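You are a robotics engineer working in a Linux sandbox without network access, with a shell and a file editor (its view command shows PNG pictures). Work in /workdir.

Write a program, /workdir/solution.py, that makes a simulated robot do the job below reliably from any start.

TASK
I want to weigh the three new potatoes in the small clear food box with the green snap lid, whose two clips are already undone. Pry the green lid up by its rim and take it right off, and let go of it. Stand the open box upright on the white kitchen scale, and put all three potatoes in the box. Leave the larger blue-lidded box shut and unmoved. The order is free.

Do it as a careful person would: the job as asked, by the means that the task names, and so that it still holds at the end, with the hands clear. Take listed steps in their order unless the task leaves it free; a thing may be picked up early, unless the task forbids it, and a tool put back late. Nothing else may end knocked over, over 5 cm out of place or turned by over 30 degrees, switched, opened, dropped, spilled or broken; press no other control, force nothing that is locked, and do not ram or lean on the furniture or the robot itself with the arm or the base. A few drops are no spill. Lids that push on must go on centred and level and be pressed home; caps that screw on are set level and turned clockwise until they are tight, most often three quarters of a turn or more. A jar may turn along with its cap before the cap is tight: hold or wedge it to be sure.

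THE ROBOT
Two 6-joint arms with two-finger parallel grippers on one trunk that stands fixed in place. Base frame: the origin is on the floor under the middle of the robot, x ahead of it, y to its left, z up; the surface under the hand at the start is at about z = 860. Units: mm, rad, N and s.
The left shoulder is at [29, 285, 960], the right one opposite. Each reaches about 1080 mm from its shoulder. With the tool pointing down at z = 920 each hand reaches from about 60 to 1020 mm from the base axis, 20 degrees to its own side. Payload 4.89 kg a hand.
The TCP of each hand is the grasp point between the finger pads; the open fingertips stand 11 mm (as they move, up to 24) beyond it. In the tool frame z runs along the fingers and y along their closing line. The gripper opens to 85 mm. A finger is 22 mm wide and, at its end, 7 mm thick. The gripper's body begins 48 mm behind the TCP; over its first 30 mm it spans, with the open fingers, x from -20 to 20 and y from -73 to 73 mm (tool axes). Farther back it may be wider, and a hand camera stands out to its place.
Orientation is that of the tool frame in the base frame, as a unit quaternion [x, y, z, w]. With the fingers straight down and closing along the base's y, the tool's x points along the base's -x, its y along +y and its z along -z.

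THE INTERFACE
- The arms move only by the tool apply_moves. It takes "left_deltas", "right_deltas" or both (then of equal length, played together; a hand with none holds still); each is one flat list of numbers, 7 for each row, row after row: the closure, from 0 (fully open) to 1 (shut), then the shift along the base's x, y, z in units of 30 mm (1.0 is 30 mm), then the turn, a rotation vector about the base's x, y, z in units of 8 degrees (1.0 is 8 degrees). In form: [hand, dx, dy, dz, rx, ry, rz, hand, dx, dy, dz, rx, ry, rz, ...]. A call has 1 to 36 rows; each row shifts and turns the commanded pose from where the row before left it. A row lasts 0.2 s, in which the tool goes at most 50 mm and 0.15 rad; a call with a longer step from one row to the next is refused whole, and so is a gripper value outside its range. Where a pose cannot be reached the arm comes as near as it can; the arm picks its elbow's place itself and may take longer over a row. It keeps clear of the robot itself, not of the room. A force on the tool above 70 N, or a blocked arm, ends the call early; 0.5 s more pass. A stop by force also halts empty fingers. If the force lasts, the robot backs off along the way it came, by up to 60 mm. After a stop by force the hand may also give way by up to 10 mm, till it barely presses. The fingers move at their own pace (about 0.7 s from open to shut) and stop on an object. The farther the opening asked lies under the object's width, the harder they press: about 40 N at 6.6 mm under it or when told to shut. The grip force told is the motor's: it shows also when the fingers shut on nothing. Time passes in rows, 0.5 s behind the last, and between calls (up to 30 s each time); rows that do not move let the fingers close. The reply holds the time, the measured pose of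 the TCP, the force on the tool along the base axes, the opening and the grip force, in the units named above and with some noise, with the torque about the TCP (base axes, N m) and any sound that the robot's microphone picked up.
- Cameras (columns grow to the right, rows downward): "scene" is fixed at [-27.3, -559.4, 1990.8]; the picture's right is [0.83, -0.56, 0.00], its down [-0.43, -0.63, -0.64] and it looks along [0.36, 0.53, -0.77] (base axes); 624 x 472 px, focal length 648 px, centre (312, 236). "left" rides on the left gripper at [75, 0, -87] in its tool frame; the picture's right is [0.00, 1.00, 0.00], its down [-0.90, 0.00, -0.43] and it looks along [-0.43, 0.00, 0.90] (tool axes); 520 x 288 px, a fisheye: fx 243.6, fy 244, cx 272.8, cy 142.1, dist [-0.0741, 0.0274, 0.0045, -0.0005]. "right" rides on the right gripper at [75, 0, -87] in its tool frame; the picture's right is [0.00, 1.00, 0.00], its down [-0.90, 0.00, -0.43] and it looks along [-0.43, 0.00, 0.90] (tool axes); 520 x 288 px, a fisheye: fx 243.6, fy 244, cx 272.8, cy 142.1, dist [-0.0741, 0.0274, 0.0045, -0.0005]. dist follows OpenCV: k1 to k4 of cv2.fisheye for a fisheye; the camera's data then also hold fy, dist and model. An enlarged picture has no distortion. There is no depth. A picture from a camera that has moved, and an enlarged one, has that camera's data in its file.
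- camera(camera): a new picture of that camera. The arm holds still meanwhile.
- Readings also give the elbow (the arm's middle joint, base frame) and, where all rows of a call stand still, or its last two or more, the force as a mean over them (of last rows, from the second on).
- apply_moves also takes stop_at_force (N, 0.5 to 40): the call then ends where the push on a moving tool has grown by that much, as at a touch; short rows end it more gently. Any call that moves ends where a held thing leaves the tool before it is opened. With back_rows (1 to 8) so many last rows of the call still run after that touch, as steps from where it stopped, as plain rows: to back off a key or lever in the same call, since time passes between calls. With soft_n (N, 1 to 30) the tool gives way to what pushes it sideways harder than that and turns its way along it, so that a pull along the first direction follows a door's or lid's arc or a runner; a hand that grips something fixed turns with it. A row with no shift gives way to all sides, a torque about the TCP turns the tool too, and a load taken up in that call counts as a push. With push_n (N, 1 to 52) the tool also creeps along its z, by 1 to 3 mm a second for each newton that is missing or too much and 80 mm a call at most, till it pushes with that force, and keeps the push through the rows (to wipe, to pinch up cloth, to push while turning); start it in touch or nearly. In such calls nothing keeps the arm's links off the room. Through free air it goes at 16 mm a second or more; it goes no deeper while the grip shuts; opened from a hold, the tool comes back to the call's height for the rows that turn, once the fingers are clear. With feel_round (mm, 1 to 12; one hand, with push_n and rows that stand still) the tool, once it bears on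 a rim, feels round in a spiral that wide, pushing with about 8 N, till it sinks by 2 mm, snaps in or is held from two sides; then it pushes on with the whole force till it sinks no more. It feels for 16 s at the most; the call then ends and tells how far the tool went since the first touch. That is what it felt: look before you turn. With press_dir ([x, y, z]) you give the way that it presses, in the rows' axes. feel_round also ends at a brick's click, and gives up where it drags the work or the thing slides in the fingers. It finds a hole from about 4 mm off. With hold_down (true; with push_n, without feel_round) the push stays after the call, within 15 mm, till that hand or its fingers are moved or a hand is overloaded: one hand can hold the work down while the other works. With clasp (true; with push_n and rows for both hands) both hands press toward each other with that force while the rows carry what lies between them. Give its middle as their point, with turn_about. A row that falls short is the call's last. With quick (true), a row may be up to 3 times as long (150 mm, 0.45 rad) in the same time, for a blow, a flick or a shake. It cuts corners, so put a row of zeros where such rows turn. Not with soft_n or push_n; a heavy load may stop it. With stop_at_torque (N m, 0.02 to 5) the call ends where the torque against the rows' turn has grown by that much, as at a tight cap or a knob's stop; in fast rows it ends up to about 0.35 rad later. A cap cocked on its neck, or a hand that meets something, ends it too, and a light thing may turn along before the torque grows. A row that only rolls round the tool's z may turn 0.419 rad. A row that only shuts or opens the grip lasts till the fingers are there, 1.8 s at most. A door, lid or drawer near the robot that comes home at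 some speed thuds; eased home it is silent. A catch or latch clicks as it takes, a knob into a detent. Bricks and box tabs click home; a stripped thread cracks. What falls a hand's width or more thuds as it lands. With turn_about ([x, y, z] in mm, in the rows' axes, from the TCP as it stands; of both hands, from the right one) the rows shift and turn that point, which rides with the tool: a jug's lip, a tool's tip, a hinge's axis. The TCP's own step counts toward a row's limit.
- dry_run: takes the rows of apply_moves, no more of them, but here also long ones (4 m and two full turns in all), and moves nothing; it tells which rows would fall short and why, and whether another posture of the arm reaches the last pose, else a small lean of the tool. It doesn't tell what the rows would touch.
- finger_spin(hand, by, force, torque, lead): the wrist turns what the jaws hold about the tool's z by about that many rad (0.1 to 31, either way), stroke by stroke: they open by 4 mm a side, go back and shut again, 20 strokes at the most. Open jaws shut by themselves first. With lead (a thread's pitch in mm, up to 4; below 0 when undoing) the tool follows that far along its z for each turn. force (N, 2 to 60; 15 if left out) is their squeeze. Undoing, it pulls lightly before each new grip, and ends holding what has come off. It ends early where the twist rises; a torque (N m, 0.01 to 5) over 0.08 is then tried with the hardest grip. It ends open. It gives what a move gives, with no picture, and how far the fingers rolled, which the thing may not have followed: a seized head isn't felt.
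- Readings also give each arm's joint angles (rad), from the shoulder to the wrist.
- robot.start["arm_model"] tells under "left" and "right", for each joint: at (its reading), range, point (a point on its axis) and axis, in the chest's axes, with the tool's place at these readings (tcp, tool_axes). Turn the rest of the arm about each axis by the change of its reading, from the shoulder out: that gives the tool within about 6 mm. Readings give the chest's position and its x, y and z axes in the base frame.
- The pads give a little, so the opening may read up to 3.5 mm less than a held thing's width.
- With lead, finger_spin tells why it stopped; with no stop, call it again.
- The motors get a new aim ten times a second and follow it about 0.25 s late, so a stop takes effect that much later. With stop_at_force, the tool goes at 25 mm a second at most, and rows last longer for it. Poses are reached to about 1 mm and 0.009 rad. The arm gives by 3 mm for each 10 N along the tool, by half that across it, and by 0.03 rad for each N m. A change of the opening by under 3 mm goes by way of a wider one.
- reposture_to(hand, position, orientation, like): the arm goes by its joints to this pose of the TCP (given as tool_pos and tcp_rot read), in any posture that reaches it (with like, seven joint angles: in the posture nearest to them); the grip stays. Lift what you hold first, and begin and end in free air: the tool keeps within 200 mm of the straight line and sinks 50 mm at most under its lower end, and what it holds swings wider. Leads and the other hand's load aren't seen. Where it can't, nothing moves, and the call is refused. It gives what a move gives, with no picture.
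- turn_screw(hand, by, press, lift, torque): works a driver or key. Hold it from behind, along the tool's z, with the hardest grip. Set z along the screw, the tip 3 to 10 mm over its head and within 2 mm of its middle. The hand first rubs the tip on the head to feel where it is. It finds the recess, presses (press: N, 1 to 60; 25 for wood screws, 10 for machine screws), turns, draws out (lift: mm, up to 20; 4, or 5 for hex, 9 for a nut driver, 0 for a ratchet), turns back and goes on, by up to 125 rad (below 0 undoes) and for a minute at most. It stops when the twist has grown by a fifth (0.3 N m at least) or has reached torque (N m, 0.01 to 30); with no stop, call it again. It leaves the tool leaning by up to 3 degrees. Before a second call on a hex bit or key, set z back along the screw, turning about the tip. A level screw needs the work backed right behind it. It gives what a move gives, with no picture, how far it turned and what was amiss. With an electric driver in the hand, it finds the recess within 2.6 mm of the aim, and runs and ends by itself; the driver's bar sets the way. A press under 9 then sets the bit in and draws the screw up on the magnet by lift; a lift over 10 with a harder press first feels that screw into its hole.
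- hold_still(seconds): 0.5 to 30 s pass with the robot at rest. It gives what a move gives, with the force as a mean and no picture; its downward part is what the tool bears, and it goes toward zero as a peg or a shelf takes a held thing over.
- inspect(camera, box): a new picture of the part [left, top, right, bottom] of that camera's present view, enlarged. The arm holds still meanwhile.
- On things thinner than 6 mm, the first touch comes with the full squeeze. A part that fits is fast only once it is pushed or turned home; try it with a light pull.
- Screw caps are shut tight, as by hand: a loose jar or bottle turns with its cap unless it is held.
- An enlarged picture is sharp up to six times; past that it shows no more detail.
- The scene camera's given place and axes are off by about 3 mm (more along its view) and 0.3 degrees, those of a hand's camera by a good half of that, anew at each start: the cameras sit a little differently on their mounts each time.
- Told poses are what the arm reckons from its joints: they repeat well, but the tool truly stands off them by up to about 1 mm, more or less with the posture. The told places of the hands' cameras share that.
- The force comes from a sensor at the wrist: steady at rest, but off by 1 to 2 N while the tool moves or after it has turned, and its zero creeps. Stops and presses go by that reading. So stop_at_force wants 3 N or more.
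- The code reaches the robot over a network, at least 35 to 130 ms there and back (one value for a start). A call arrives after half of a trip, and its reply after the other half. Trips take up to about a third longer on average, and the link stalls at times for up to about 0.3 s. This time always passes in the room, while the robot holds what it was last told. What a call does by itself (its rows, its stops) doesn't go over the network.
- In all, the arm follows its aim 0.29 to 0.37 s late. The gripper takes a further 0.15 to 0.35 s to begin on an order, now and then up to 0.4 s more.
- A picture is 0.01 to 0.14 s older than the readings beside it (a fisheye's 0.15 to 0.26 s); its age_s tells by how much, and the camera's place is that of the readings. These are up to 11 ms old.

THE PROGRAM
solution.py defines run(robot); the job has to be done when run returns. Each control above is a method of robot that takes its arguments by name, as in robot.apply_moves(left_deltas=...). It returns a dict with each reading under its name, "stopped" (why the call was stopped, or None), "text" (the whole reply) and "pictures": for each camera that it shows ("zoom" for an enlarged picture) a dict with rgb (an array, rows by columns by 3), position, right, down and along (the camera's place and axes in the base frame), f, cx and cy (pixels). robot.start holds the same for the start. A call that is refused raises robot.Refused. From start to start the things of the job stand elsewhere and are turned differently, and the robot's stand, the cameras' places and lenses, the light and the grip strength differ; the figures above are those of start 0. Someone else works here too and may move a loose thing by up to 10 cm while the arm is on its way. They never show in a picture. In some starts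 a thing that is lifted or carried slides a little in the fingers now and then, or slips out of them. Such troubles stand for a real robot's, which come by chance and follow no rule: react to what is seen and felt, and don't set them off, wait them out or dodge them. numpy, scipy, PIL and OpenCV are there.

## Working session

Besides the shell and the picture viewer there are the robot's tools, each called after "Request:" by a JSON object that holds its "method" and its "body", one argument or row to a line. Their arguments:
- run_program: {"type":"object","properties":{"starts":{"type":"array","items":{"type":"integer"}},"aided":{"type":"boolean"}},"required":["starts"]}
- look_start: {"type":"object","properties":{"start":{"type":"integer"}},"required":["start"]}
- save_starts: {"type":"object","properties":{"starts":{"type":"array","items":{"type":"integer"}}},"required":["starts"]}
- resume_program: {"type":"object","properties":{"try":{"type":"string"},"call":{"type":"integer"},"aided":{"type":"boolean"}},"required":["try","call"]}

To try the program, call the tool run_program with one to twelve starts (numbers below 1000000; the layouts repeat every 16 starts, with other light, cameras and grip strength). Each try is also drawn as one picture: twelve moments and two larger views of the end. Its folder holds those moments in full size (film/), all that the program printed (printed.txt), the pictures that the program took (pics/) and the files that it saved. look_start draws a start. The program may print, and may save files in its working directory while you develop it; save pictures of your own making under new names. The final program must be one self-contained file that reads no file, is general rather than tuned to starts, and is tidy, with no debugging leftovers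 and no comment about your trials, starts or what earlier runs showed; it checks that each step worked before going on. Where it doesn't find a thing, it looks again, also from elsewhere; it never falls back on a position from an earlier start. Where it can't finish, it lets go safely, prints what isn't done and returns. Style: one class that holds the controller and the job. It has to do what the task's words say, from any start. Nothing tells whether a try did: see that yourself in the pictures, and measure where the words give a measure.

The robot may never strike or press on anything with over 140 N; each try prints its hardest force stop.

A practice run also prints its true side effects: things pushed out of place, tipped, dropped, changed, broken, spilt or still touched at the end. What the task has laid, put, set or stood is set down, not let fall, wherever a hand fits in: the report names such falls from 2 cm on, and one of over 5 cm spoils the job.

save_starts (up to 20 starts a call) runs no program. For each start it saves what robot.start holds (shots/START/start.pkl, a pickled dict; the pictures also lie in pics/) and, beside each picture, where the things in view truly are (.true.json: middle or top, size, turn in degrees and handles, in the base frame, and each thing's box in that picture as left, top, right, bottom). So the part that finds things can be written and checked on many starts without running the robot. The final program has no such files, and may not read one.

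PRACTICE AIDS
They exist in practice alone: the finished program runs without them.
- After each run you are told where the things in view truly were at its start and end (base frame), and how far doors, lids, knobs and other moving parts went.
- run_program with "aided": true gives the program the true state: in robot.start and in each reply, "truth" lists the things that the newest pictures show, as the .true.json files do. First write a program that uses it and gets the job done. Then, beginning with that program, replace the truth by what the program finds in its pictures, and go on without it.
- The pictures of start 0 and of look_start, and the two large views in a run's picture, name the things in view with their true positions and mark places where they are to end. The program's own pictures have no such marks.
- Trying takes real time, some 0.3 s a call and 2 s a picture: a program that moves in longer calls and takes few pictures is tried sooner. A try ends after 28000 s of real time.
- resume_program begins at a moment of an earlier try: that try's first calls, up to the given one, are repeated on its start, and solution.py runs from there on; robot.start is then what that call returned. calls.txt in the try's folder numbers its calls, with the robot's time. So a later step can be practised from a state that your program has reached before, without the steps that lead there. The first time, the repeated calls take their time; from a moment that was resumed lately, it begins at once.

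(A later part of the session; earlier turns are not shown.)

Request:
{"method": "run_program", "body": {
  "starts": [44,45,46,47]
}}

```text
start 44: the program ran to its end; ended at 349 s after 189 calls; force stops 0; side effects: food box was dropped, not set down; food box was let fall 7 cm into its place; picture: runs/042_start44/film.png
truly, at the start (base frame, mm): food box middle [500.0, -150.0, 954.0], turned 180.0 degrees; kitchen scale pan top [688.0, 95.0, 878.0], turned -90.0 degrees; new potato middle [481.0, 28.0, 877.0], turned 97.0 degrees; food box top [500.0, -150.0, 928.0], turned 180.0 degrees; new potato middle [343.0, -78.0, 877.0], turned 127.0 degrees; new potato middle [478.0, 276.0, 876.0], turned -56.0 degrees; lid middle [500.0, -150.0, 983.0], turned 180.0 degrees; green-lidded food box clip middle [402.0, -150.0, 989.0], turned to 100.0 degrees (shut 0.0, open 100.0); green-lidded food box clip middle [598.0, -150.0, 989.0], turned to 100.0 degrees (shut 0.0, open 100.0); lid middle [500.0, -150.0, 919.0], turned 180.0 degrees; measuring jug middle [635.0, -345.0, 932.0], turned -90.0 degrees; sandwich box clip middle [405.0, -150.0, 912.0], turned to 0.0 degrees (shut 0.0, open 100.0); sandwich box clip middle [595.0, -150.0, 912.0], turned to 0.0 degrees (shut 0.0, open 100.0); sandwich box middle [500.0, -150.0, 890.0], turned 180.0 degrees; toaster browning dial middle [701.0, -210.0, 898.0], turned to 100.0 degrees (shut 0.0, open 250.0); toaster lever middle [811.0, -180.0, 986.0], slid to -0.0 (shut 0.0, open 76.0)
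truly, at the end (base frame, mm): food box middle [690.0, 95.0, 908.0], turned 180.0 degrees; kitchen scale pan top [688.0, 95.0, 878.0], turned -90.0 degrees; new potato middle [689.0, 97.0, 899.0], turned -104.0 degrees; food box top [690.0, 95.0, 882.0], turned 180.0 degrees; new potato middle [640.0, 98.0, 898.0], turned 84.0 degrees; new potato middle [737.0, 93.0, 898.0], turned -95.0 degrees; lid middle [379.0, 39.0, 868.0], turned -153.0 degrees; green-lidded food box clip middle [466.0, 85.0, 864.0], turned to 94.2 degrees (shut 0.0, open 100.0); green-lidded food box clip middle [292.0, -6.0, 863.0], turned to 97.7 degrees (shut 0.0, open 100.0); kitchen scale tare button middle [584.0, 40.0, 879.0], slid to -0.0 (shut 0.0, open 2.0); sandwich box clip middle [405.0, -150.0, 912.0], turned to 0.0 degrees (shut 0.0, open 100.0); lid middle [500.0, -150.0, 919.0], turned 180.0 degrees; sandwich box middle [500.0, -150.0, 890.0], turned 180.0 degrees; kitchen scale middle [670.0, 95.0, 869.0], turned -90.0 degrees; sandwich box clip middle [595.0, -150.0, 912.0], turned to 0.0 degrees (shut 0.0, open 100.0); measuring jug middle [635.0, -345.0, 932.0], turned -90.0 degrees
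truly, parts that move: green-lidded food box clip turns from 0 (shut) to 100 (open) degrees: 100 at the start, 100 to 100 on the way, 100 at the end; green-lidded food box clip turns from 0 (shut) to 100 (open) degrees: 100 at the start, 100 to 100 on the way, 100 at the end; sandwich box clip turns from 0 (shut) to 100 (open) degrees: 0 at the start, 0 to 0 on the way, 0 at the end; sandwich box clip turns from 0 (shut) to 100 (open) degrees: 0 at the start, 0 to 0 on the way, 0 at the end; toaster browning dial turns from 0 (shut) to 250 (open) degrees: 100 at the start, 100 to 100 on the way, 100 at the end; toaster lever slides from 0 (shut) to 76 (open) mm: -0 at the start, -0 to -0 on the way, -0 at the end; kitchen scale tare button slides from 0 (shut) to 2 (open) mm: -0 at the start, -0 to -0 on the way, -0 at the end; tea drawer slides from 0 (shut) to 420 (open) mm: 0 at the start, 0 to 0 on the way, 0 at the end
faults {'lid': 220, 'box': 330, 'potato': 150}
Setback: fault: lid left the tool
Setback: fault: box left the tool
Setback: fault: potato left the tool
Done: the lid is off, and the box stands on the scale with the three potatoes in it.

start 45: the program ran to its end; ended at 287 s after 153 calls; force stops 0; side effects: food box tipped; food box was dropped, not set down; food box was let fall 10 cm into its place; picture: runs/042_start45/film.png
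truly, at the start (base frame, mm): food box middle [500.0, -200.0, 954.0], turned -180.0 degrees; kitchen scale pan top [688.0, 45.0, 878.0], turned -90.0 degrees; new potato middle [443.0, -7.0, 877.0], turned -149.0 degrees; new potato middle [412.0, 193.0, 877.0], turned -37.0 degrees; new potato middle [638.0, -130.0, 876.0], turned -126.0 degrees; green-lidded food box clip middle [402.0, -200.0, 989.0], turned to 100.0 degrees (shut 0.0, open 100.0); lid middle [500.0, -200.0, 983.0], turned -180.0 degrees; green-lidded food box clip middle [598.0, -200.0, 989.0], turned to 100.0 degrees (shut 0.0, open 100.0); lid middle [500.0, -200.0, 919.0], turned -180.0 degrees; sandwich box clip middle [405.0, -200.0, 912.0], turned to 0.0 degrees (shut 0.0, open 100.0); measuring jug middle [635.0, -395.0, 932.0], turned -90.0 degrees; sandwich box clip middle [595.0, -200.0, 912.0], turned to 0.0 degrees (shut 0.0, open 100.0); sandwich box middle [500.0, -200.0, 890.0], turned -180.0 degrees; toaster browning dial middle [702.0, -260.0, 898.0], turned to 100.0 degrees (shut 0.0, open 250.0); kitchen scale tare button middle [584.0, -10.0, 879.0], slid to -0.0 (shut 0.0, open 2.0)
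truly, at the end (base frame, mm): food box middle [535.0, -71.0, 906.0], turned 179.0 degrees; kitchen scale pan top [688.0, 45.0, 878.0], turned -90.0 degrees; new potato middle [443.0, -7.0, 877.0], turned -149.0 degrees; food box top [535.0, -94.0, 894.0], turned 179.0 degrees; new potato middle [412.0, 193.0, 877.0], turned -37.0 degrees; new potato middle [638.0, -130.0, 876.0], turned -126.0 degrees; lid middle [500.0, -200.0, 919.0], turned 180.0 degrees; sandwich box clip middle [595.0, -200.0, 912.0], turned to 0.0 degrees (shut 0.0, open 100.0); sandwich box clip middle [405.0, -200.0, 912.0], turned to 0.0 degrees (shut 0.0, open 100.0); sandwich box middle [500.0, -200.0, 890.0], turned 180.0 degrees; toaster cancel button middle [705.0, -200.0, 898.0], slid to -0.0 (shut 0.0, open 2.0); kitchen scale tare button middle [584.0, -10.0, 879.0], slid to -0.0 (shut 0.0, open 2.0); toaster browning dial middle [702.0, -260.0, 898.0], turned to 100.0 degrees (shut 0.0, open 250.0); measuring jug middle [635.0, -395.0, 932.0], turned -90.0 degrees; toaster lever middle [811.0, -230.0, 986.0], slid to -0.0 (shut 0.0, open 76.0); kitchen scale middle [670.0, 45.0, 869.0], turned -90.0 degrees
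truly, parts that move: green-lidded food box clip turns from 0 (shut) to 100 (open) degrees: 100 at the start, 99.9 to 100 on the way, 99.9 at the end; green-lidded food box clip turns from 0 (shut) to 100 (open) degrees: 100 at the start, 99.9 to 100 on the way, 99.9 at the end; sandwich box clip turns from 0 (shut) to 100 (open) degrees: 0 at the start, 0 to 0 on the way, 0 at the end; sandwich box clip turns from 0 (shut) to 100 (open) degrees: 0 at the start, 0 to 0 on the way, 0 at the end; toaster browning dial turns from 0 (shut) to 250 (open) degrees: 100 at the start, 100 to 100 on the way, 100 at the end; kitchen scale tare button slides from 0 (shut) to 2 (open) mm: -0 at the start, -0 to -0 on the way, -0 at the end; toaster lever slides from 0 (shut) to 76 (open) mm: -0 at the start, -0 to -0 on the way, -0 at the end; tea drawer slides from 0 (shut) to 420 (open) mm: 0 at the start, 0 to 0 on the way, 0 at the end
faults {'lid': 100, 'box': 100, 'potato': 200}
Setback: fault: lid left the tool
Setback: fault: box left the tool
Setback: the fingers did not close on the box's wall
Setback: the fingers did not close on the box's wall
Setback: the fingers did not close on the box's wall
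Setback: the fingers did not close on the box's wall
Setback: the fingers did not close on the box's wall
Setback: the fingers did not close on the box's wall
Not done: standing the box on the scale; putting all three potatoes in the box

start 46: the program ran to its end; ended at 350 s after 192 calls; force stops 0; side effects: none; picture: runs/042_start46/film.png
truly, at the start (base frame, mm): food box middle [500.0, -200.0, 954.0], turned -180.0 degrees; kitchen scale pan top [688.0, 45.0, 878.0], turned -90.0 degrees; new potato middle [374.0, 37.0, 877.0], turned -30.0 degrees; new potato middle [513.0, 162.0, 877.0], turned 71.0 degrees; new potato middle [441.0, 200.0, 876.0], turned -168.0 degrees; lid middle [500.0, -200.0, 983.0], turned -180.0 degrees; green-lidded food box clip middle [402.0, -200.0, 989.0], turned to 100.0 degrees (shut 0.0, open 100.0); green-lidded food box clip middle [598.0, -200.0, 989.0], turned to 100.0 degrees (shut 0.0, open 100.0); lid middle [500.0, -200.0, 919.0], turned -180.0 degrees; sandwich box clip middle [405.0, -200.0, 912.0], turned to 0.0 degrees (shut 0.0, open 100.0); sandwich box clip middle [595.0, -200.0, 912.0], turned to 0.0 degrees (shut 0.0, open 100.0); measuring jug middle [635.0, -395.0, 932.0], turned -90.0 degrees; sandwich box middle [500.0, -200.0, 890.0], turned -180.0 degrees; kitchen scale tare button middle [584.0, -10.0, 879.0], slid to -0.0 (shut 0.0, open 2.0); toaster browning dial middle [702.0, -260.0, 898.0], turned to 100.0 degrees (shut 0.0, open 250.0); kitchen scale middle [670.0, 45.0, 869.0], turned -90.0 degrees
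truly, at the end (base frame, mm): food box middle [694.0, 42.0, 908.0], turned -180.0 degrees; kitchen scale pan top [688.0, 45.0, 878.0], turned -90.0 degrees; new potato middle [691.0, 43.0, 899.0], turned -84.0 degrees; food box top [694.0, 42.0, 882.0], turned -180.0 degrees; new potato middle [644.0, 43.0, 899.0], turned 100.0 degrees; new potato middle [734.0, 43.0, 898.0], turned 113.0 degrees; green-lidded food box clip middle [387.0, 217.0, 873.0], turned to 98.1 degrees (shut 0.0, open 100.0); kitchen scale tare button middle [584.0, -10.0, 879.0], slid to -0.0 (shut 0.0, open 2.0); sandwich box clip middle [405.0, -200.0, 912.0], turned to 0.0 degrees (shut 0.0, open 100.0); lid middle [500.0, -202.0, 919.0], turned 179.0 degrees; sandwich box middle [500.0, -202.0, 890.0], turned 179.0 degrees; lid middle [370.0, 313.0, 868.0], turned 100.0 degrees; kitchen scale middle [670.0, 45.0, 869.0], turned -90.0 degrees; sandwich box clip middle [595.0, -203.0, 912.0], turned to 0.0 degrees (shut 0.0, open 100.0); measuring jug middle [635.0, -395.0, 932.0], turned -90.0 degrees
truly, parts that move: green-lidded food box clip turns from 0 (shut) to 100 (open) degrees: 100 at the start, 100 to 100 on the way, 100 at the end; green-lidded food box clip turns from 0 (shut) to 100 (open) degrees: 100 at the start, 100 to 100 on the way, 100 at the end; sandwich box clip turns from 0 (shut) to 100 (open) degrees: 0 at the start, 0 to 0 on the way, 0 at the end; sandwich box clip turns from 0 (shut) to 100 (open) degrees: 0 at the start, 0 to 0 on the way, 0 at the end; kitchen scale tare button slides from 0 (shut) to 2 (open) mm: -0 at the start, -0 to -0 on the way, -0 at the end; toaster browning dial turns from 0 (shut) to 250 (open) degrees: 100 at the start, 100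 to 100 on the way, 100 at the end; toaster lever slides from 0 (shut) to 76 (open) mm: -0 at the start, -0 to -0 on the way, -0 at the end; tea drawer slides from 0 (shut) to 420 (open) mm: 0 at the start, 0 to 0 on the way, 0 at the end
faults {'lid': 35, 'box': 200, 'potato': 60}
Setback: fault: lid left the tool
Setback: stopped in row 14 (left hand): the held thing left the tool; the commanded pose is now the measured one
Setback: fault: box left the tool
Setback: fault: potato left the tool
Done: the lid is off, and the box stands on the scale with the three potatoes in it.

start 47: the program ran to its end; ended at 401 s after 229 calls; force stops 0; side effects: food box was dropped, not set down; food box was let fall 9 cm into its place; picture: runs/042_start47/film.png
truly, at the start (base frame, mm): food box middle [400.0, -150.0, 954.0], turned -180.0 degrees; kitchen scale pan top [588.0, 95.0, 878.0], turned -90.0 degrees; new potato middle [234.0, 120.0, 877.0], turned -77.0 degrees; food box top [400.0, -150.0, 928.0], turned -180.0 degrees; new potato middle [350.0, 335.0, 877.0], turned -103.0 degrees; new potato middle [372.0, 200.0, 876.0], turned 96.0 degrees; green-lidded food box clip middle [498.0, -150.0, 989.0], turned to 100.0 degrees (shut 0.0, open 100.0); lid middle [400.0, -150.0, 983.0], turned -180.0 degrees; green-lidded food box clip middle [302.0, -150.0, 989.0], turned to 100.0 degrees (shut 0.0, open 100.0); lid middle [400.0, -150.0, 919.0], turned -180.0 degrees; sandwich box clip middle [495.0, -150.0, 912.0], turned to 0.0 degrees (shut 0.0, open 100.0); sandwich box clip middle [305.0, -150.0, 912.0], turned to 0.0 degrees (shut 0.0, open 100.0); sandwich box middle [400.0, -150.0, 890.0], turned -180.0 degrees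; toaster lever middle [711.0, -180.0, 986.0], slid to -0.0 (shut 0.0, open 76.0); measuring jug middle [535.0, -345.0, 932.0], turned -90.0 degrees; toaster browning dial middle [602.0, -210.0, 898.0], turned to 100.0 degrees (shut 0.0, open 250.0)
truly, at the end (base frame, mm): food box middle [535.0, 59.0, 910.0], turned -178.0 degrees; kitchen scale pan top [588.0, 95.0, 878.0], turned -90.0 degrees; new potato middle [234.0, 120.0, 877.0], turned -77.0 degrees; food box top [534.0, 59.0, 883.0], turned -178.0 degrees; new potato middle [350.0, 335.0, 877.0], turned -103.0 degrees; new potato middle [372.0, 200.0, 876.0], turned 96.0 degrees; lid middle [400.0, -150.0, 919.0], turned 180.0 degrees; sandwich box clip middle [305.0, -150.0, 912.0], turned to 0.0 degrees (shut 0.0, open 100.0); sandwich box middle [400.0, -150.0, 890.0], turned 180.0 degrees; sandwich box clip middle [495.0, -150.0, 912.0], turned to 0.0 degrees (shut 0.0, open 100.0); measuring jug middle [535.0, -345.0, 932.0], turned -90.0 degrees; lid middle [396.0, -24.0, 868.0], turned 179.0 degrees; green-lidded food box clip middle [298.0, -22.0, 864.0], turned to 95.1 degrees (shut 0.0, open 100.0); toaster browning dial middle [602.0, -210.0, 898.0], turned to 100.0 degrees (shut 0.0, open 250.0); toaster cancel button middle [605.0, -150.0, 898.0], slid to -0.0 (shut 0.0, open 2.0); green-lidded food box clip middle [494.0, -26.0, 864.0], turned to 95.3 degrees (shut 0.0, open 100.0)
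truly, parts that move: green-lidded food box clip turns from 0 (shut) to 100 (open) degrees: 100 at the start, 100 to 100 on the way, 100 at the end; green-lidded food box clip turns from 0 (shut) to 100 (open) degrees: 100 at the start, 100 to 100 on the way, 100 at the end; sandwich box clip turns from 0 (shut) to 100 (open) degrees: 0 at the start, 0 to 0 on the way, 0 at the end; sandwich box clip turns from 0 (shut) to 100 (open) degrees: 0 at the start, 0 to 0 on the way, 0 at the end; toaster lever slides from 0 (shut) to 76 (open) mm: -0 at the start, -0 to -0 on the way, -0 at the end; toaster browning dial turns from 0 (shut) to 250 (open) degrees: 100 at the start, 100 to 100 on the way, 100 at the end; kitchen scale tare button slides from 0 (shut) to 2 (open) mm: -0 at the start, -0 to -0 on the way, -0 at the end; tea drawer slides from 0 (shut) to 420 (open) mm: 0 at the start, 0 to 0 on the way, 0 at the end
faults {'lid': 130, 'box': 260, 'potato': 240}
Setback: fault: lid left the tool
Setback: fault: box left the tool
Setback: the open box was not found standing upright
Setback: the open box was not found standing upright
Setback: the open box was not found standing upright
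Setback: the open box was not found standing upright
Setback: the scale was not found
Setback: the open box was not found standing upright
Not done: standing the box on the scale; putting all three potatoes in the box
```

```bash
cd /workdir; ls; wc p1.py p2.py dev.py; cat p2.py
```

```text
aided.py
avg.py
base.py
dev.py
dm.py
dump.py
e1.py
e10.py
e11.py
e12.py
e13.py
e2.py
e3.py
e4.py
e5.py
e6.py
e7.py
e8.py
e9.py
ed.py
foot.py
head.py
k.py
lg.sh
mont.py
p1.py
p1_old.py
p1_v3.py
p2.py
p2_v2.py
p2_v3.py
pics
rect.py
runs
shots
solution.py
start0
t2.py
t3.py
t4.py
t5.py
t6.py
t7.py
tv.py
x0.py
x1.py
x2.py
x3.py
x4.py
x5.py
xf.py
  334  1931 14556 p1.py
  630  3467 32061 p2.py
   46   276  2494 dev.py
 1010  5674 49111 total


# ---------------------------------------------------------------- controller and job

class WeighPotatoes:
    """Moves the hands and does the job. A step that fails raises RuntimeError and is begun afresh."""

    def __init__(self, robot):
        self.robot = robot
        self.reading = robot.start
        self.aim = {hand: self.pose(hand) for hand in ("left", "right")}
        self.width = {"left": 85.0, "right": 85.0}
        self.lid = self.box = self.blue_box = self.scale = None
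        self.loose = []         # places of the potatoes outside the box
        self.boxed = []         # those in it, as (along, left) of the box
        self.bad_grips = []     # places and headings at which the fingers met something
        self.picked_at = None   # pose at which the left hand took up what it carries
        self.lid_is_off = self.lid_is_laid = self.box_is_placed = False
        self.setbacks = 0

    # ------------------------------------------------------------ moving

    def pose(self, hand):
        return (np.array(self.reading[hand + "_tool_pos"], float),
                Rotation.from_quat(self.reading[hand + "_tcp_rot"]).as_matrix())

    def shoulder(self, hand):
        return np.add(self.robot.start["chest position"], self.robot.start["arm_model"][hand]["point"][0])

    def force(self, hand):
        return np.array(self.reading[hand + "_ft_force"], float)

    def holds(self, hand, least=3, most=84):
        return self.width[hand] == 0 and least < self.reading[hand + "_grip_width"] < most

    def is_flat(self, hand):
        return self.aim[hand][1][2, 2] > -0.7

    def move(self, hand, *poses, step=40, swing=0.12, touch=None):
        """Goes through the poses in straight lines; tells whether a touch of `touch` N ended the move."""
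        position, frame = self.aim[hand]
        rows = []
        for goal, goal_frame in poses:
            shift = goal - position
            twist = Rotation.from_matrix(goal_frame @ frame.T).as_rotvec()
            count = int(np.ceil(max(1, np.linalg.norm(shift) / step, np.linalg.norm(twist) / swing)))
            rows += [[1 - self.width[hand] / 85, *(shift / count / 30), *(np.degrees(twist) / count / 8)]] * count
            position, frame = goal, goal_frame
        options = {} if touch is None else {"stop_at_force": touch}
        for first in range(0, len(rows), 36):
            options[hand + "_deltas"] = np.ravel(rows[first:first + 36]).tolist()
            self.reading = self.robot.apply_moves(**options)
            self.aim[hand] = self.pose(hand)
            stopped = self.reading["stopped"]
            if stopped and touch and "changed by" in stopped:
                return True
            if stopped or "out of reach" in self.reading["text"]:
                raise RuntimeError(stopped or f"the {hand} hand could not reach its goal")
        if np.linalg.norm(self.aim[hand][0] - position) > 12:
            raise RuntimeError(f"the {hand} hand fell short of its goal")
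        self.aim[hand] = (position, frame)
        return False

    def shift(self, hand, by, **options):
        position, frame = self.aim[hand]
        return self.move(hand, (position + by, frame), **options)

    def rise(self, hand, z, **options):
        if self.aim[hand][0][2] < z - 1:
            self.shift(hand, UP * (z - self.aim[hand][0][2]), **options)

    def travel(self, hand, position, frame, **options):
        """Goes across at the height of the higher end."""
        start, start_frame = self.aim[hand]
        z = min(max(start[2], position[2]), CLEAR_Z)
        self.move(hand, (np.append(start[:2], max(start[2], z)), start_frame),
                  (np.append(position[:2], max(position[2], z)), frame), (position, frame), **options)

    def grip(self, hand, width):
        self.width[hand] = min(width, 85.0)
        self.move(hand, self.aim[hand])

    def let_go(self, hand, by):
        self.grip(hand, self.reading[hand + "_grip_width"] + by)

    def reposture(self, hand, poses, like):
        """Goes by the joints to the first of the poses to which the arm finds a way."""
        for position, frame in poses:
            try:
                self.reading = self.robot.reposture_to(
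                    hand=hand, position=position.tolist(), like=list(like),
                    orientation=Rotation.from_matrix(frame).as_quat().tolist())
            except self.robot.Refused:
                continue
            self.aim[hand] = self.pose(hand) if self.reading["stopped"] else (position, frame)
            joints = self.reading[hand + "_joint angles"]
            if self.reading["stopped"]:
                raise RuntimeError(self.reading["stopped"])
            if self.is_flat(hand) and np.sin(joints[1] + joints[3] - joints[4]) < 0:
                raise RuntimeError(f"the {hand} forearm would hang below the hand")
            return
        raise RuntimeError(f"the {hand} arm found no way to its next posture")

    # ------------------------------------------------------------ looking

    def look(self, hand):
        view = dict(self.robot.camera(camera=hand)["pictures"][hand])
        view["colour"] = balanced(view["rgb"])
        return view

    def viewpoint(self, hand, position):
        """The position, drawn toward the shoulder if the arm cannot hold its hand upright so far out."""
        outward = (position - self.shoulder(hand)) * (1, 1, 0)
        reach = 810 - 0.65 * (position[2] - CLEAR_Z)
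        return position - outward * max(0, 1 - reach / np.linalg.norm(outward))

    def look_down(self, hand, x, y, z):
        self.travel(hand, self.viewpoint(hand, np.array([x, y, z])), pointing_down())
        return self.look(hand)

    def level_at(self, point):
        """The height on which a thing at that point would rest."""
        for place, shape, z in ((self.blue_box, BLUE_LID, SEAT_Z), (self.scale, SCALE, PAN_Z),
                                (self.lid, LID, COUNTER_Z + LID_HOLLOW)):
            if place is not None and outside(shape, to_local(place, point)) < 0:
                return z
        return COUNTER_Z

    def in_box(self, point):
        return outside(RIM, to_local(self.box, point)) < 0

    def potatoes_in(self, view, near=None, radius=380):
        """The potatoes outside the box that a picture shows."""
        near = view["position"] if near is None else near
        return [place for z in LEVELS for place in find_potatoes(view, near, z, radius)
                if self.level_at(place) == z and not self.in_box(place)]

    def note_potatoes(self, view):
        seen = self.potatoes_in(view)
        self.loose = seen + [old for old in self.loose if all(apart(old, new) > 30 for new in seen)]

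    def centre_on_lid(self, hand, near, levels):
        """Looks for the lid round a point until it shows straight below: the picture and its place, or None."""
        for _ in range(3):
            view = self.look_down(hand, near[0] - 25, near[1], CLEAR_Z + 30)
            lid, agreement = find_lid(view, near, levels, 260)
            if agreement < 0.4 or apart(lid, near) < 20:
                break
            near = lid
        return view, lid if agreement > 0.75 else None

    def find_closed_box(self):
        """Finds the green lid and the blue box, and leaves the right hand above them."""
        levels = [SEAT_Z + LID_SEAT]
        for hand, spot in (("right", None), ("left", None), ("right", (450, -200)), ("right", (380, -420)),
                           ("left", (450, 150))):
            view = self.look(hand) if spot is None else self.look_down(hand, *spot, 1260)
            lid, agreement = find_lid(view, view["position"], levels, 360)
            if agreement < 0.7:
                continue
            self.travel("left", np.array([lid[0] - 90, lid[1] + 380, 1200]), pointing_down())
            view, lid = self.centre_on_lid("right", lid, levels)
            self.blue_box = None if lid is None else find_blue_box(view, lid, 110)
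            if self.blue_box is not None:
                self.set_lid(lid)
                self.note_potatoes(view)
                return
        raise RuntimeError("the green-lidded box was not found on the blue one")

    def set_lid(self, lid):
        self.lid, self.box = lid, lid - (0, 0, LID_SEAT, 0)

    def find_scale(self):
        """Finds the scale with the left hand's camera."""
        x, y = self.blue_box[:2] + (170, 280) if self.scale is None else self.scale[:2]
        for dx, dy in ((-60, 0), (-130, 60), (0, -60), (0, 140), (-160, -60)):
            view = self.look_down("left", x + dx, y + dy, CLEAR_Z + 50)
            scale = find_scale(view, view["position"], 280)
            if scale is not None:
                self.scale = scale
                return
        raise RuntimeError("the scale was not found")

    def look_at_counter(self):
        """A picture of the counter in front of the scale; notes the potatoes that lie there."""
        view = self.look_down("left", self.blue_box[0] - 90, self.blue_box[1] + 380, 1200)
        self.note_potatoes(view)
        return view

    def locate_box(self, view):
        """The open box's place in a picture, or None. A faint match counts only where the box is expected."""
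        matches = [(0.165, None)]
        for z in sorted((COUNTER_Z, PAN_Z, SEAT_Z), key=lambda z: z != self.box[2]):
            place, score = match_box(view, (*self.box[:2], z, 0), 130, 90)
            if abs(self.level_at(place) - z) < 6:
                matches.append((score + 0.035 * (apart(place, self.box) < 12), place))
                if score > 0.22:
                    break
        return max(matches, key=lambda match: match[0])[1]

    def across_box(self):
        """Fingers down and closing along the length of the box."""
        return pointing_down(fold(self.box[3] + np.pi / 2, -0.8))

    def find_open_box(self):
        """Finds the open box, at its last place or on the way to the scale; returns the picture that shows it."""
        self.rise("left", SEAT_Z + 70, step=25)
        last = self.box
        for share in (0, 0.5, 1, 0):
            self.box = last + (self.pan() - last) * (share, share, 0, 0)
            for offset in ((-50, 0, -170), (-50, 50, -200), (-40, -40, -230)):      # the fingers don't hide it
                before, frame = self.box, self.across_box()
                self.move("left", (self.viewpoint("left", before[:3] + frame @ offset), frame), step=30)
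                view = self.look("left")
                box = self.locate_box(view)
                if box is not None:
                    self.box = box
                    if apart(box, before) < 30:
                        return view
        raise RuntimeError("the open box was not found standing upright")

    # ------------------------------------------------------------ the lid

    @staticmethod
    def pinch_pose(lid, pitch, along=0.0, out=0.0, up=0.0):
        """The left hand's pose, nose down by `pitch` degrees, with its lower pad 5 mm under the lid's left rim."""
        _, lengthwise, left = axes(lid)
        frame = tool_frame(turn(lengthwise, pitch) @ -left, -lengthwise)
        return to_base(lid, (5 + along, LID[1] + out, up)) - frame @ (0, 8.7, 19), frame

    def steadying_pose(self, along, up):
        """The right hand's pose at the near end of the box, nearly level so that it passes under the clip."""
        _, lengthwise, left = axes(self.box)
        return to_base(self.box, (along, 0, up)), tool_frame(turn(left, 11) @ lengthwise, UP)

    def take_lid_off(self):
        self.find_closed_box()
        self.find_scale()
        ground = self.look_at_counter()
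        self.steady_box()
        self.move("left", self.pinch_pose(self.lid, 35, along=35, out=135, up=135))
        self.reposture("left", [self.pinch_pose(self.lid, 0, out=out, up=up)
                                for up in (110, 160) for out in (25, 0)], PRYING)
        self.width["left"] = 32
        self.move("left", self.pinch_pose(self.lid, 10, out=25, up=4))
        for pitch, gap in ((3, 4.2), (0, 3.3), (7, 4.8), (3, 3.6)):
            self.pinch_rim(pitch, gap)
            if self.pry(pitch):
                break
        else:
            raise RuntimeError("the lid is still caught on the box")
        self.lid_is_off = True
        self.move("left", self.pinch_pose(self.lid, -5, out=11, up=14), self.pinch_pose(self.lid, 0, out=20, up=17),
                  step=6)
        self.move("left", self.pinch_pose(self.lid, 0, 30, 20, 20), self.pinch_pose(self.lid, 0, 30, 20, 70), step=20)
        self.swing_left_round()
        self.lay_lid_down(ground)
        self.park_right()

    def steady_box(self):
        """Grips the box below its lid with the right hand."""
        def sight_lid(aside):
            lid, agreement = fit_lid(self.look("right"), self.lid)
            if agreement < 0.8 or (np.abs(to_local(self.lid, lid)) > (14, aside)).any():
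                raise RuntimeError("the box is no longer where it was seen")
            return lid

        self.reposture("right", [self.steadying_pose(along, up) for up in (170, 220) for along in (-105, -70)],
                       STEADYING)
        self.set_lid((self.lid + sight_lid(9)) / 2)     # the camera has turned round, so its errors cancel
        self.move("right", self.steadying_pose(-105, 150), self.steadying_pose(-105, 22), step=25)
        sight_lid(5)
        if self.move("right", self.steadying_pose(-40, 21.5), touch=8):
            raise RuntimeError("the right fingers met something beside the box")
        self.grip("right", 0)
        if not self.holds("right", 72):
            raise RuntimeError("the right hand has no firm hold of the box")
        centred = (to_local(self.lid, sight_lid(8))[0], to_local(self.lid, self.pose("right")[0])[1])
        self.set_lid(np.append(to_base(self.lid, centred), self.lid[3]))

    def pinch_rim(self, pitch, gap):
        """Slides the left fingers over the rim until the right hand feels them on the wall, backs off and shuts."""
        self.move("left", self.pinch_pose(self.lid, 10, out=3), step=6)
        at_rest, left = self.force("right"), axes(self.lid)[2]
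        for depth in np.arange(3, 17, 1.5):
            self.move("left", self.pinch_pose(self.lid, 10, out=-depth), step=3)
            push = (at_rest - self.force("right")) @ left
            if push > 2.2:
                break
        else:
            raise RuntimeError("the left fingers did not feel the box")
        wall = depth - push / 1.15      # the held box gives way by about 1 mm for each newton
< truncated lines 349-391 >
...                                                 order=1)

    def choose_lid_spot(self, ground):
        """The place on the counter that has the most room for the lid and for the flat hand beside it."""
        room = self.free_ground(ground)
        lid = np.vstack([outline(LID), outline(CLIPS), grid(40, 20).reshape(-1, 2) * (2, 1)])
        fingers = np.array([(5 + x, y) for x in (-14, 14) for y in range(60, 135, 15)])
        links = np.array([(5 + x, y) for x in (-20, 0, 20) for y in range(135, 200, 15)])
        middles = to_base((*ground["position"][:2], COUNTER_Z, 0), grid(320, 8).reshape(-1, 2))
        middles = middles[room(middles) > 25]
        best = (-np.inf, None)
        for angle in np.radians((-30, -45, -60, -75, -90)):
            turned = (0, 0, 0, angle)
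            margin = room(middles[:, None] + to_base(turned, np.vstack([lid, fingers]))).min(1)
            wrist = middles + to_base(turned, (0, 285))
            score = np.minimum(margin, 40) + 6 * np.minimum(margin, 5) + angle
            score += 1.5 * np.clip(room(middles[:, None] + to_base(turned, links)).min(1), 0, 12)
            score -= 0.01 * np.linalg.norm(middles - self.box[:3], axis=1)
            # Tall things stand behind the scale and to its right, so the wrist keeps away from there.
            allowed = (wrist[:, 0] < self.scale[0] + 30) & (wrist[:, 1] > self.scale[1] - 30)
            if allowed.any() and score[allowed].max() > best[0]:
                best = (score[allowed].max(), np.append(middles[allowed][score[allowed].argmax()], angle))
        if best[1] is None:
            raise RuntimeError("there is no free place for the lid")
        return best[1]

    def lay_lid_down(self, ground):
        """Sets the lid's far edge on the counter, lowers the near edge and draws the fingers out from under it."""
        self.lid = self.choose_lid_spot(ground)
        self.move("left", self.pinch_pose(self.lid, 15, up=150), step=30)
        self.note_potatoes(self.look("left"))
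        self.lid = self.choose_lid_spot(ground)
        self.move("left", self.pinch_pose(self.lid, 15, up=150), self.pinch_pose(self.lid, 25, up=55), step=25)
        lowest = self.pinch_pose(self.lid, 25, up=27)
        self.move("left", lowest, step=4, touch=6)
        self.grip("left", 26)
        self.move("left", lowest, step=4, touch=6)
        self.shift("left", 18 * axes(self.lid)[2], step=4)
        self.move("left", self.pinch_pose(self.lid, 40, out=25, up=220))

    def lid_is_in_the_way(self):
        edge = to_base(self.lid, np.vstack([outline(LID), outline(CLIPS)]))
        return (self.lid[2] > SEAT_Z or outside(SCALE, to_local(self.scale, edge)).min() < -8
                or any(outside(shape, to_local(self.lid, potato)) < 8
                       for potato in self.loose for shape in (LID, CLIPS)))

    def check_lid(self):
        """Looks where the lid has come to lie, and takes it off the box, the scale or a potato."""
        for near in (self.lid, to_base(self.scale, (-160, 0)), self.scale, self.box):
            lid = self.centre_on_lid("left", near, (COUNTER_Z, PAN_Z, SEAT_Z + BOX_HEIGHT))[1]
            if lid is not None:
                self.lid = lid
                if self.lid_is_in_the_way():
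                    self.move_lid_aside()
                    return
                break
        self.lid_is_laid = True

    def move_lid_aside(self):
        """Takes the loose lid by its rim from above and lays it on the counter."""
        spot = self.choose_lid_spot(self.look_at_counter())
        self.lid[3] = fold(self.lid[3], -0.8)
        support = self.box if self.lid[2] > SEAT_Z else self.scale
        side = np.sign(to_local(self.lid, support)[1]) * (-1) ** (self.setbacks // 3)

        def pose(lid, up):
            return to_base(lid, (0, 43 * side, LID_HOLLOW + 24 + up)), pointing_down(lid[3])

        self.travel("left", *pose(self.lid, 35))
        for width in (34, 17):
            self.grip("left", width)
            self.move("left", pose(self.lid, -20), step=2, touch=3)
        self.take_up(1, 16, "the lid's rim")
        self.shift("left", UP * 45, step=10)
        self.travel("left", *pose(spot, 30), step=30)
        self.lid = spot
        self.move("left", pose(spot, -5), step=3, touch=4)
        self.grip("left", 30)

    def park_right(self):
        """Lets go of the box, if held, and takes the right hand out of the way."""
        if self.is_flat("right"):
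            if self.aim["right"][0][2] < SEAT_Z + 60:
                self.grip("right", 85)
                self.move("right", self.steadying_pose(-105, 22), step=12)
            self.rise("right", SEAT_Z + 170)
            above = self.box[:3] + (-10, -40, 260)
            self.reposture("right", [(above + by, pointing_down()) for by in ((0, 0, 0), (40, -60, 50))], HANGING)
        self.travel("right", RIGHT_PARKED, pointing_down())

    # ------------------------------------------------------------ gripping from above

    def clearance(self, place, width, skip=None):
        """The room left round the fingers and their links with the TCP at a place, opened to that width."""
        things = [(self.blue_box, (*BLUE_LID[:2], 5), 68), (self.scale, SCALE, 18), (self.box, RIM, BOX_HEIGHT),
                  (self.lid, LID, LID_HEIGHT), (self.lid, CLIPS, LID_HEIGHT)]
        things += [(potato, POTATO, 34) for potato in self.loose]
        room = np.inf
        for part, lowest in (((11, width / 2 + 13, 1), -24), ((20, width / 2 + 35, 1), 12)):
            points = to_base(place, outline(part))
            for thing, shape, height in things:
                if thing is not skip and thing[2] + height > place[2] + lowest:
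                    room = min(room, outside(shape, to_local(thing, points)).min())
        return room

    def take_up(self, least, most, name):
        self.picked_at = self.aim["left"]
        self.grip("left", 0)
        if not self.holds("left", least, most):
            raise RuntimeError(f"the fingers did not close on {name}")

    # ------------------------------------------------------------ the box

    def pan(self):
        return np.append(to_base(self.scale, (PAN_OFFSET, 0, PAN_Z - COUNTER_Z)), fold(self.scale[3]))

    def box_is_on_pan(self):
        return self.box[2] == PAN_Z and (np.abs(to_local(self.pan(), self.box)) < (19, 25)).all()

    @staticmethod
    def wall_pose(box, up):
        """The left hand's pose astride the left wall of the box, leaning so that the box hangs level."""
        return to_base(box, (0, 42, 57 + up)), turn(axes(box)[1], -7) @ pointing_down(box[3])

    def carry_box(self):
        self.width["left"] = 35
        self.travel("left", *self.wall_pose(self.box, 45))
        box = self.locate_box(self.look("left"))
        if box is not None:
            if apart(box, self.box) > 15:
                raise RuntimeError("the box is no longer where it was seen")
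            self.box[:2] = (self.box[:2] + box[:2]) / 2
        if self.move("left", self.wall_pose(self.box, 35), self.wall_pose(self.box, 0), touch=6):
            raise RuntimeError("the fingers met something above the box's wall")
        self.take_up(3, 14, "the box's wall")

        # The far side of the box can sag by some 30 mm in this grip, so it is carried well above what it passes.
        height = max(self.box[2], PAN_Z + 15) + 48
        self.move("left", self.wall_pose(self.box, height - self.box[2]), step=10)
        halfway = (self.box + self.pan()) / 2
        self.move("left", self.wall_pose(halfway, height - halfway[2]), step=25)
        scale = find_scale(self.look("left"), self.scale, 220)
        if scale is not None and apart(scale, self.scale) > 6:
            self.scale = scale
        pan = self.pan()
        self.move("left", self.wall_pose(pan, height - PAN_Z), self.wall_pose(pan, 40), step=25)
        if not self.move("left", self.wall_pose(pan, -14), step=2, touch=4):
            raise RuntimeError("the box did not come down on the scale")
        self.box, self.box_is_placed = pan, True
        self.grip("left", 30)
        self.shift("left", UP * 60)

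    # ------------------------------------------------------------ the potatoes

    def survey_potatoes(self):
        """Looks over the counter, from one spot after another, until a potato shows outside the box."""
        x, y = self.blue_box[:2]
        spots = [(-100, 250), (110, 90), (-120, 0), (-60, 480), (170, 330), (-40, -150)]
        for dx, dy in spots[:1] if len(self.boxed) >= POTATO_COUNT else spots:
            self.note_potatoes(self.look_down("left", x + dx, y + dy, 1190))
            if self.loose:
                return

    def potato_grip(self, potato):
        """The best place of the TCP on a potato, and the opening: across it if there is room for that."""
        def option(angle):
            askew = abs(fold(angle - potato[3]))
            place, width = np.append(potato[:3] + UP * 30, angle), 64 + 10 * np.sin(askew)
            room = self.clearance(place, width, potato)
            tried = sum(apart(bad, place) < 25 and abs(fold(bad[3] - angle)) < 0.4 for bad in self.bad_grips)
            return 3 * min(room, 6) + 0.5 * min(room, 16) - 10 * askew - 25 * tried, place, width

        return max((option(fold(potato[3] + by)) for by in np.radians(range(0, 180, 6))), key=lambda o: o[0])[1:]

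    def sight_potato(self, potato):
        """Looks again at a potato below the hand: its new place, or None if it has gone."""
        seen = self.potatoes_in(self.look("left"), potato, 190)
        self.loose = seen + [old for old in self.loose
                             if old is not potato and all(apart(old, new) > 30 for new in seen)]
        nearest = min(seen, key=lambda place: apart(place, potato), default=None)
        return nearest if nearest is not None and apart(nearest, potato) < 25 else None

    def pick_potato(self):
        """Takes up the nearest potato; tells whether it was still there."""
        potato = min(self.loose, key=lambda place: apart(place, self.box))
        self.width["left"] = 70
        self.travel("left", np.append(potato[:2], CLEAR_Z - 20), pointing_down())
        for up in (110, 40):
            potato = self.sight_potato(potato)
            if potato is None:
                return False
            place, self.width["left"] = self.potato_grip(potato)
            frame = pointing_down(place[3])
            self.move("left", (np.append(place[:2], self.aim["left"][0][2]), frame))
            self.lower_fingers(place, up)
        potato = self.sight_potato(potato)
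        if potato is None or apart(potato, place) > 8:
            return False
        place[:2] = potato[:2]
        self.lower_fingers(place, 0)
        self.loose = [other for other in self.loose if other is not potato]
        self.take_up(26, 58, "the potato")
        return True

    def lower_fingers(self, place, up):
        if self.move("left", (place[:3] + UP * up, pointing_down(place[3])), touch=8):
            self.bad_grips.append(place)
            raise RuntimeError("the hand met something on its way down")

    def put_potato_in(self):
        """Sets the held potato down in the emptiest part of the box, with the fingers closing lengthwise."""
        self.find_open_box()
        slot = max(range(38, -39, -2), key=lambda x: min((apart(p, (x, 0)) for p in self.boxed), default=0))
        outward = slot / 38 if abs(slot) > 14 else 0
        frame = turn(axes(self.box)[2], -16 * outward) @ self.across_box()

        def pose(inward, up):
            return to_base(self.box, (slot - inward * outward, 0, 21 + up)) - 13 * frame[:, 2], frame

        self.move("left", pose(12, 85), step=30)
        self.move("left", pose(12, 14), pose(0, 6), pose(0, -3), step=4, touch=5)
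        if self.aim["left"][0][2] > pose(0, 42)[0][2]:
            raise RuntimeError("the potato did not go down into the box")
        self.let_go("left", 7)
        self.move("left", pose(20, 90), step=15)

    # ------------------------------------------------------------ the job

    def next_step(self):
        """Looks at how things stand and does what comes next; tells whether the job is done."""
        if not self.lid_is_off:
            self.take_lid_off()
            return False
        if not self.lid_is_laid:
            self.check_lid()
            return False
        self.find_scale()
        view = self.find_open_box()
        inside = find_potatoes(view, self.box, self.box[2] + 4, 130)
        self.boxed = [to_local(self.box, place) for place in inside if self.in_box(place)]
        self.box_is_placed = self.box_is_placed and self.box_is_on_pan()
        if not self.box_is_placed:
            self.carry_box()
            return False
        for _ in range(8):
            if not self.loose:
                self.survey_potatoes()
            if not self.loose:
                break
            if self.pick_potato():
                self.put_potato_in()
                return False
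        if len(self.boxed) < POTATO_COUNT:
            raise RuntimeError("no further potato was found")
        return True

    def clear_hands(self):
        """Sets down what hangs from the left hand, lets go with both hands and takes them up and away."""
        flat = self.is_flat("left")
        if self.holds("left") and not flat:
            position, frame = self.picked_at
            self.travel("left", position + UP * 48, frame, step=25)
            self.move("left", (position - UP * 8, frame), step=3, touch=5)
        if self.width["left"] == 0:
            self.let_go("left", 20)
        if flat:
            self.shift("left", -25 * self.aim["left"][1][:, 2], step=6)
        self.rise("left", CLEAR_Z)
        if flat and self.reading["left_joint angles"][5] < 0.3:
            self.move("left", (self.aim["left"][0], self.pinch_pose(self.box, 0)[1]), swing=0.06)
            self.swing_left_round()
        self.park_right()

    def run(self):
        troubles = (RuntimeError, self.robot.Refused)
        for _ in range(30):
            try:
                if self.next_step():
                    print("Done: the lid is off, and the box stands on the scale with the three potatoes in it.")
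                    return
            except troubles as trouble:
                print("Setback:", trouble)
                self.setbacks += 1
                try:
                    self.clear_hands()
                except troubles as further:
                    print("Setback while clearing the hands:", further)
                if self.setbacks >= 8:
                    break
        steps = {"taking the lid off": self.lid_is_off, "standing the box on the scale": self.box_is_placed,
                 "putting all three potatoes in the box": len(self.boxed) >= POTATO_COUNT}
        print("Not done:", "; ".join(name for name, done in steps.items() if not done) or "the last check")


def run(robot):
    WeighPotatoes(robot).run()
```

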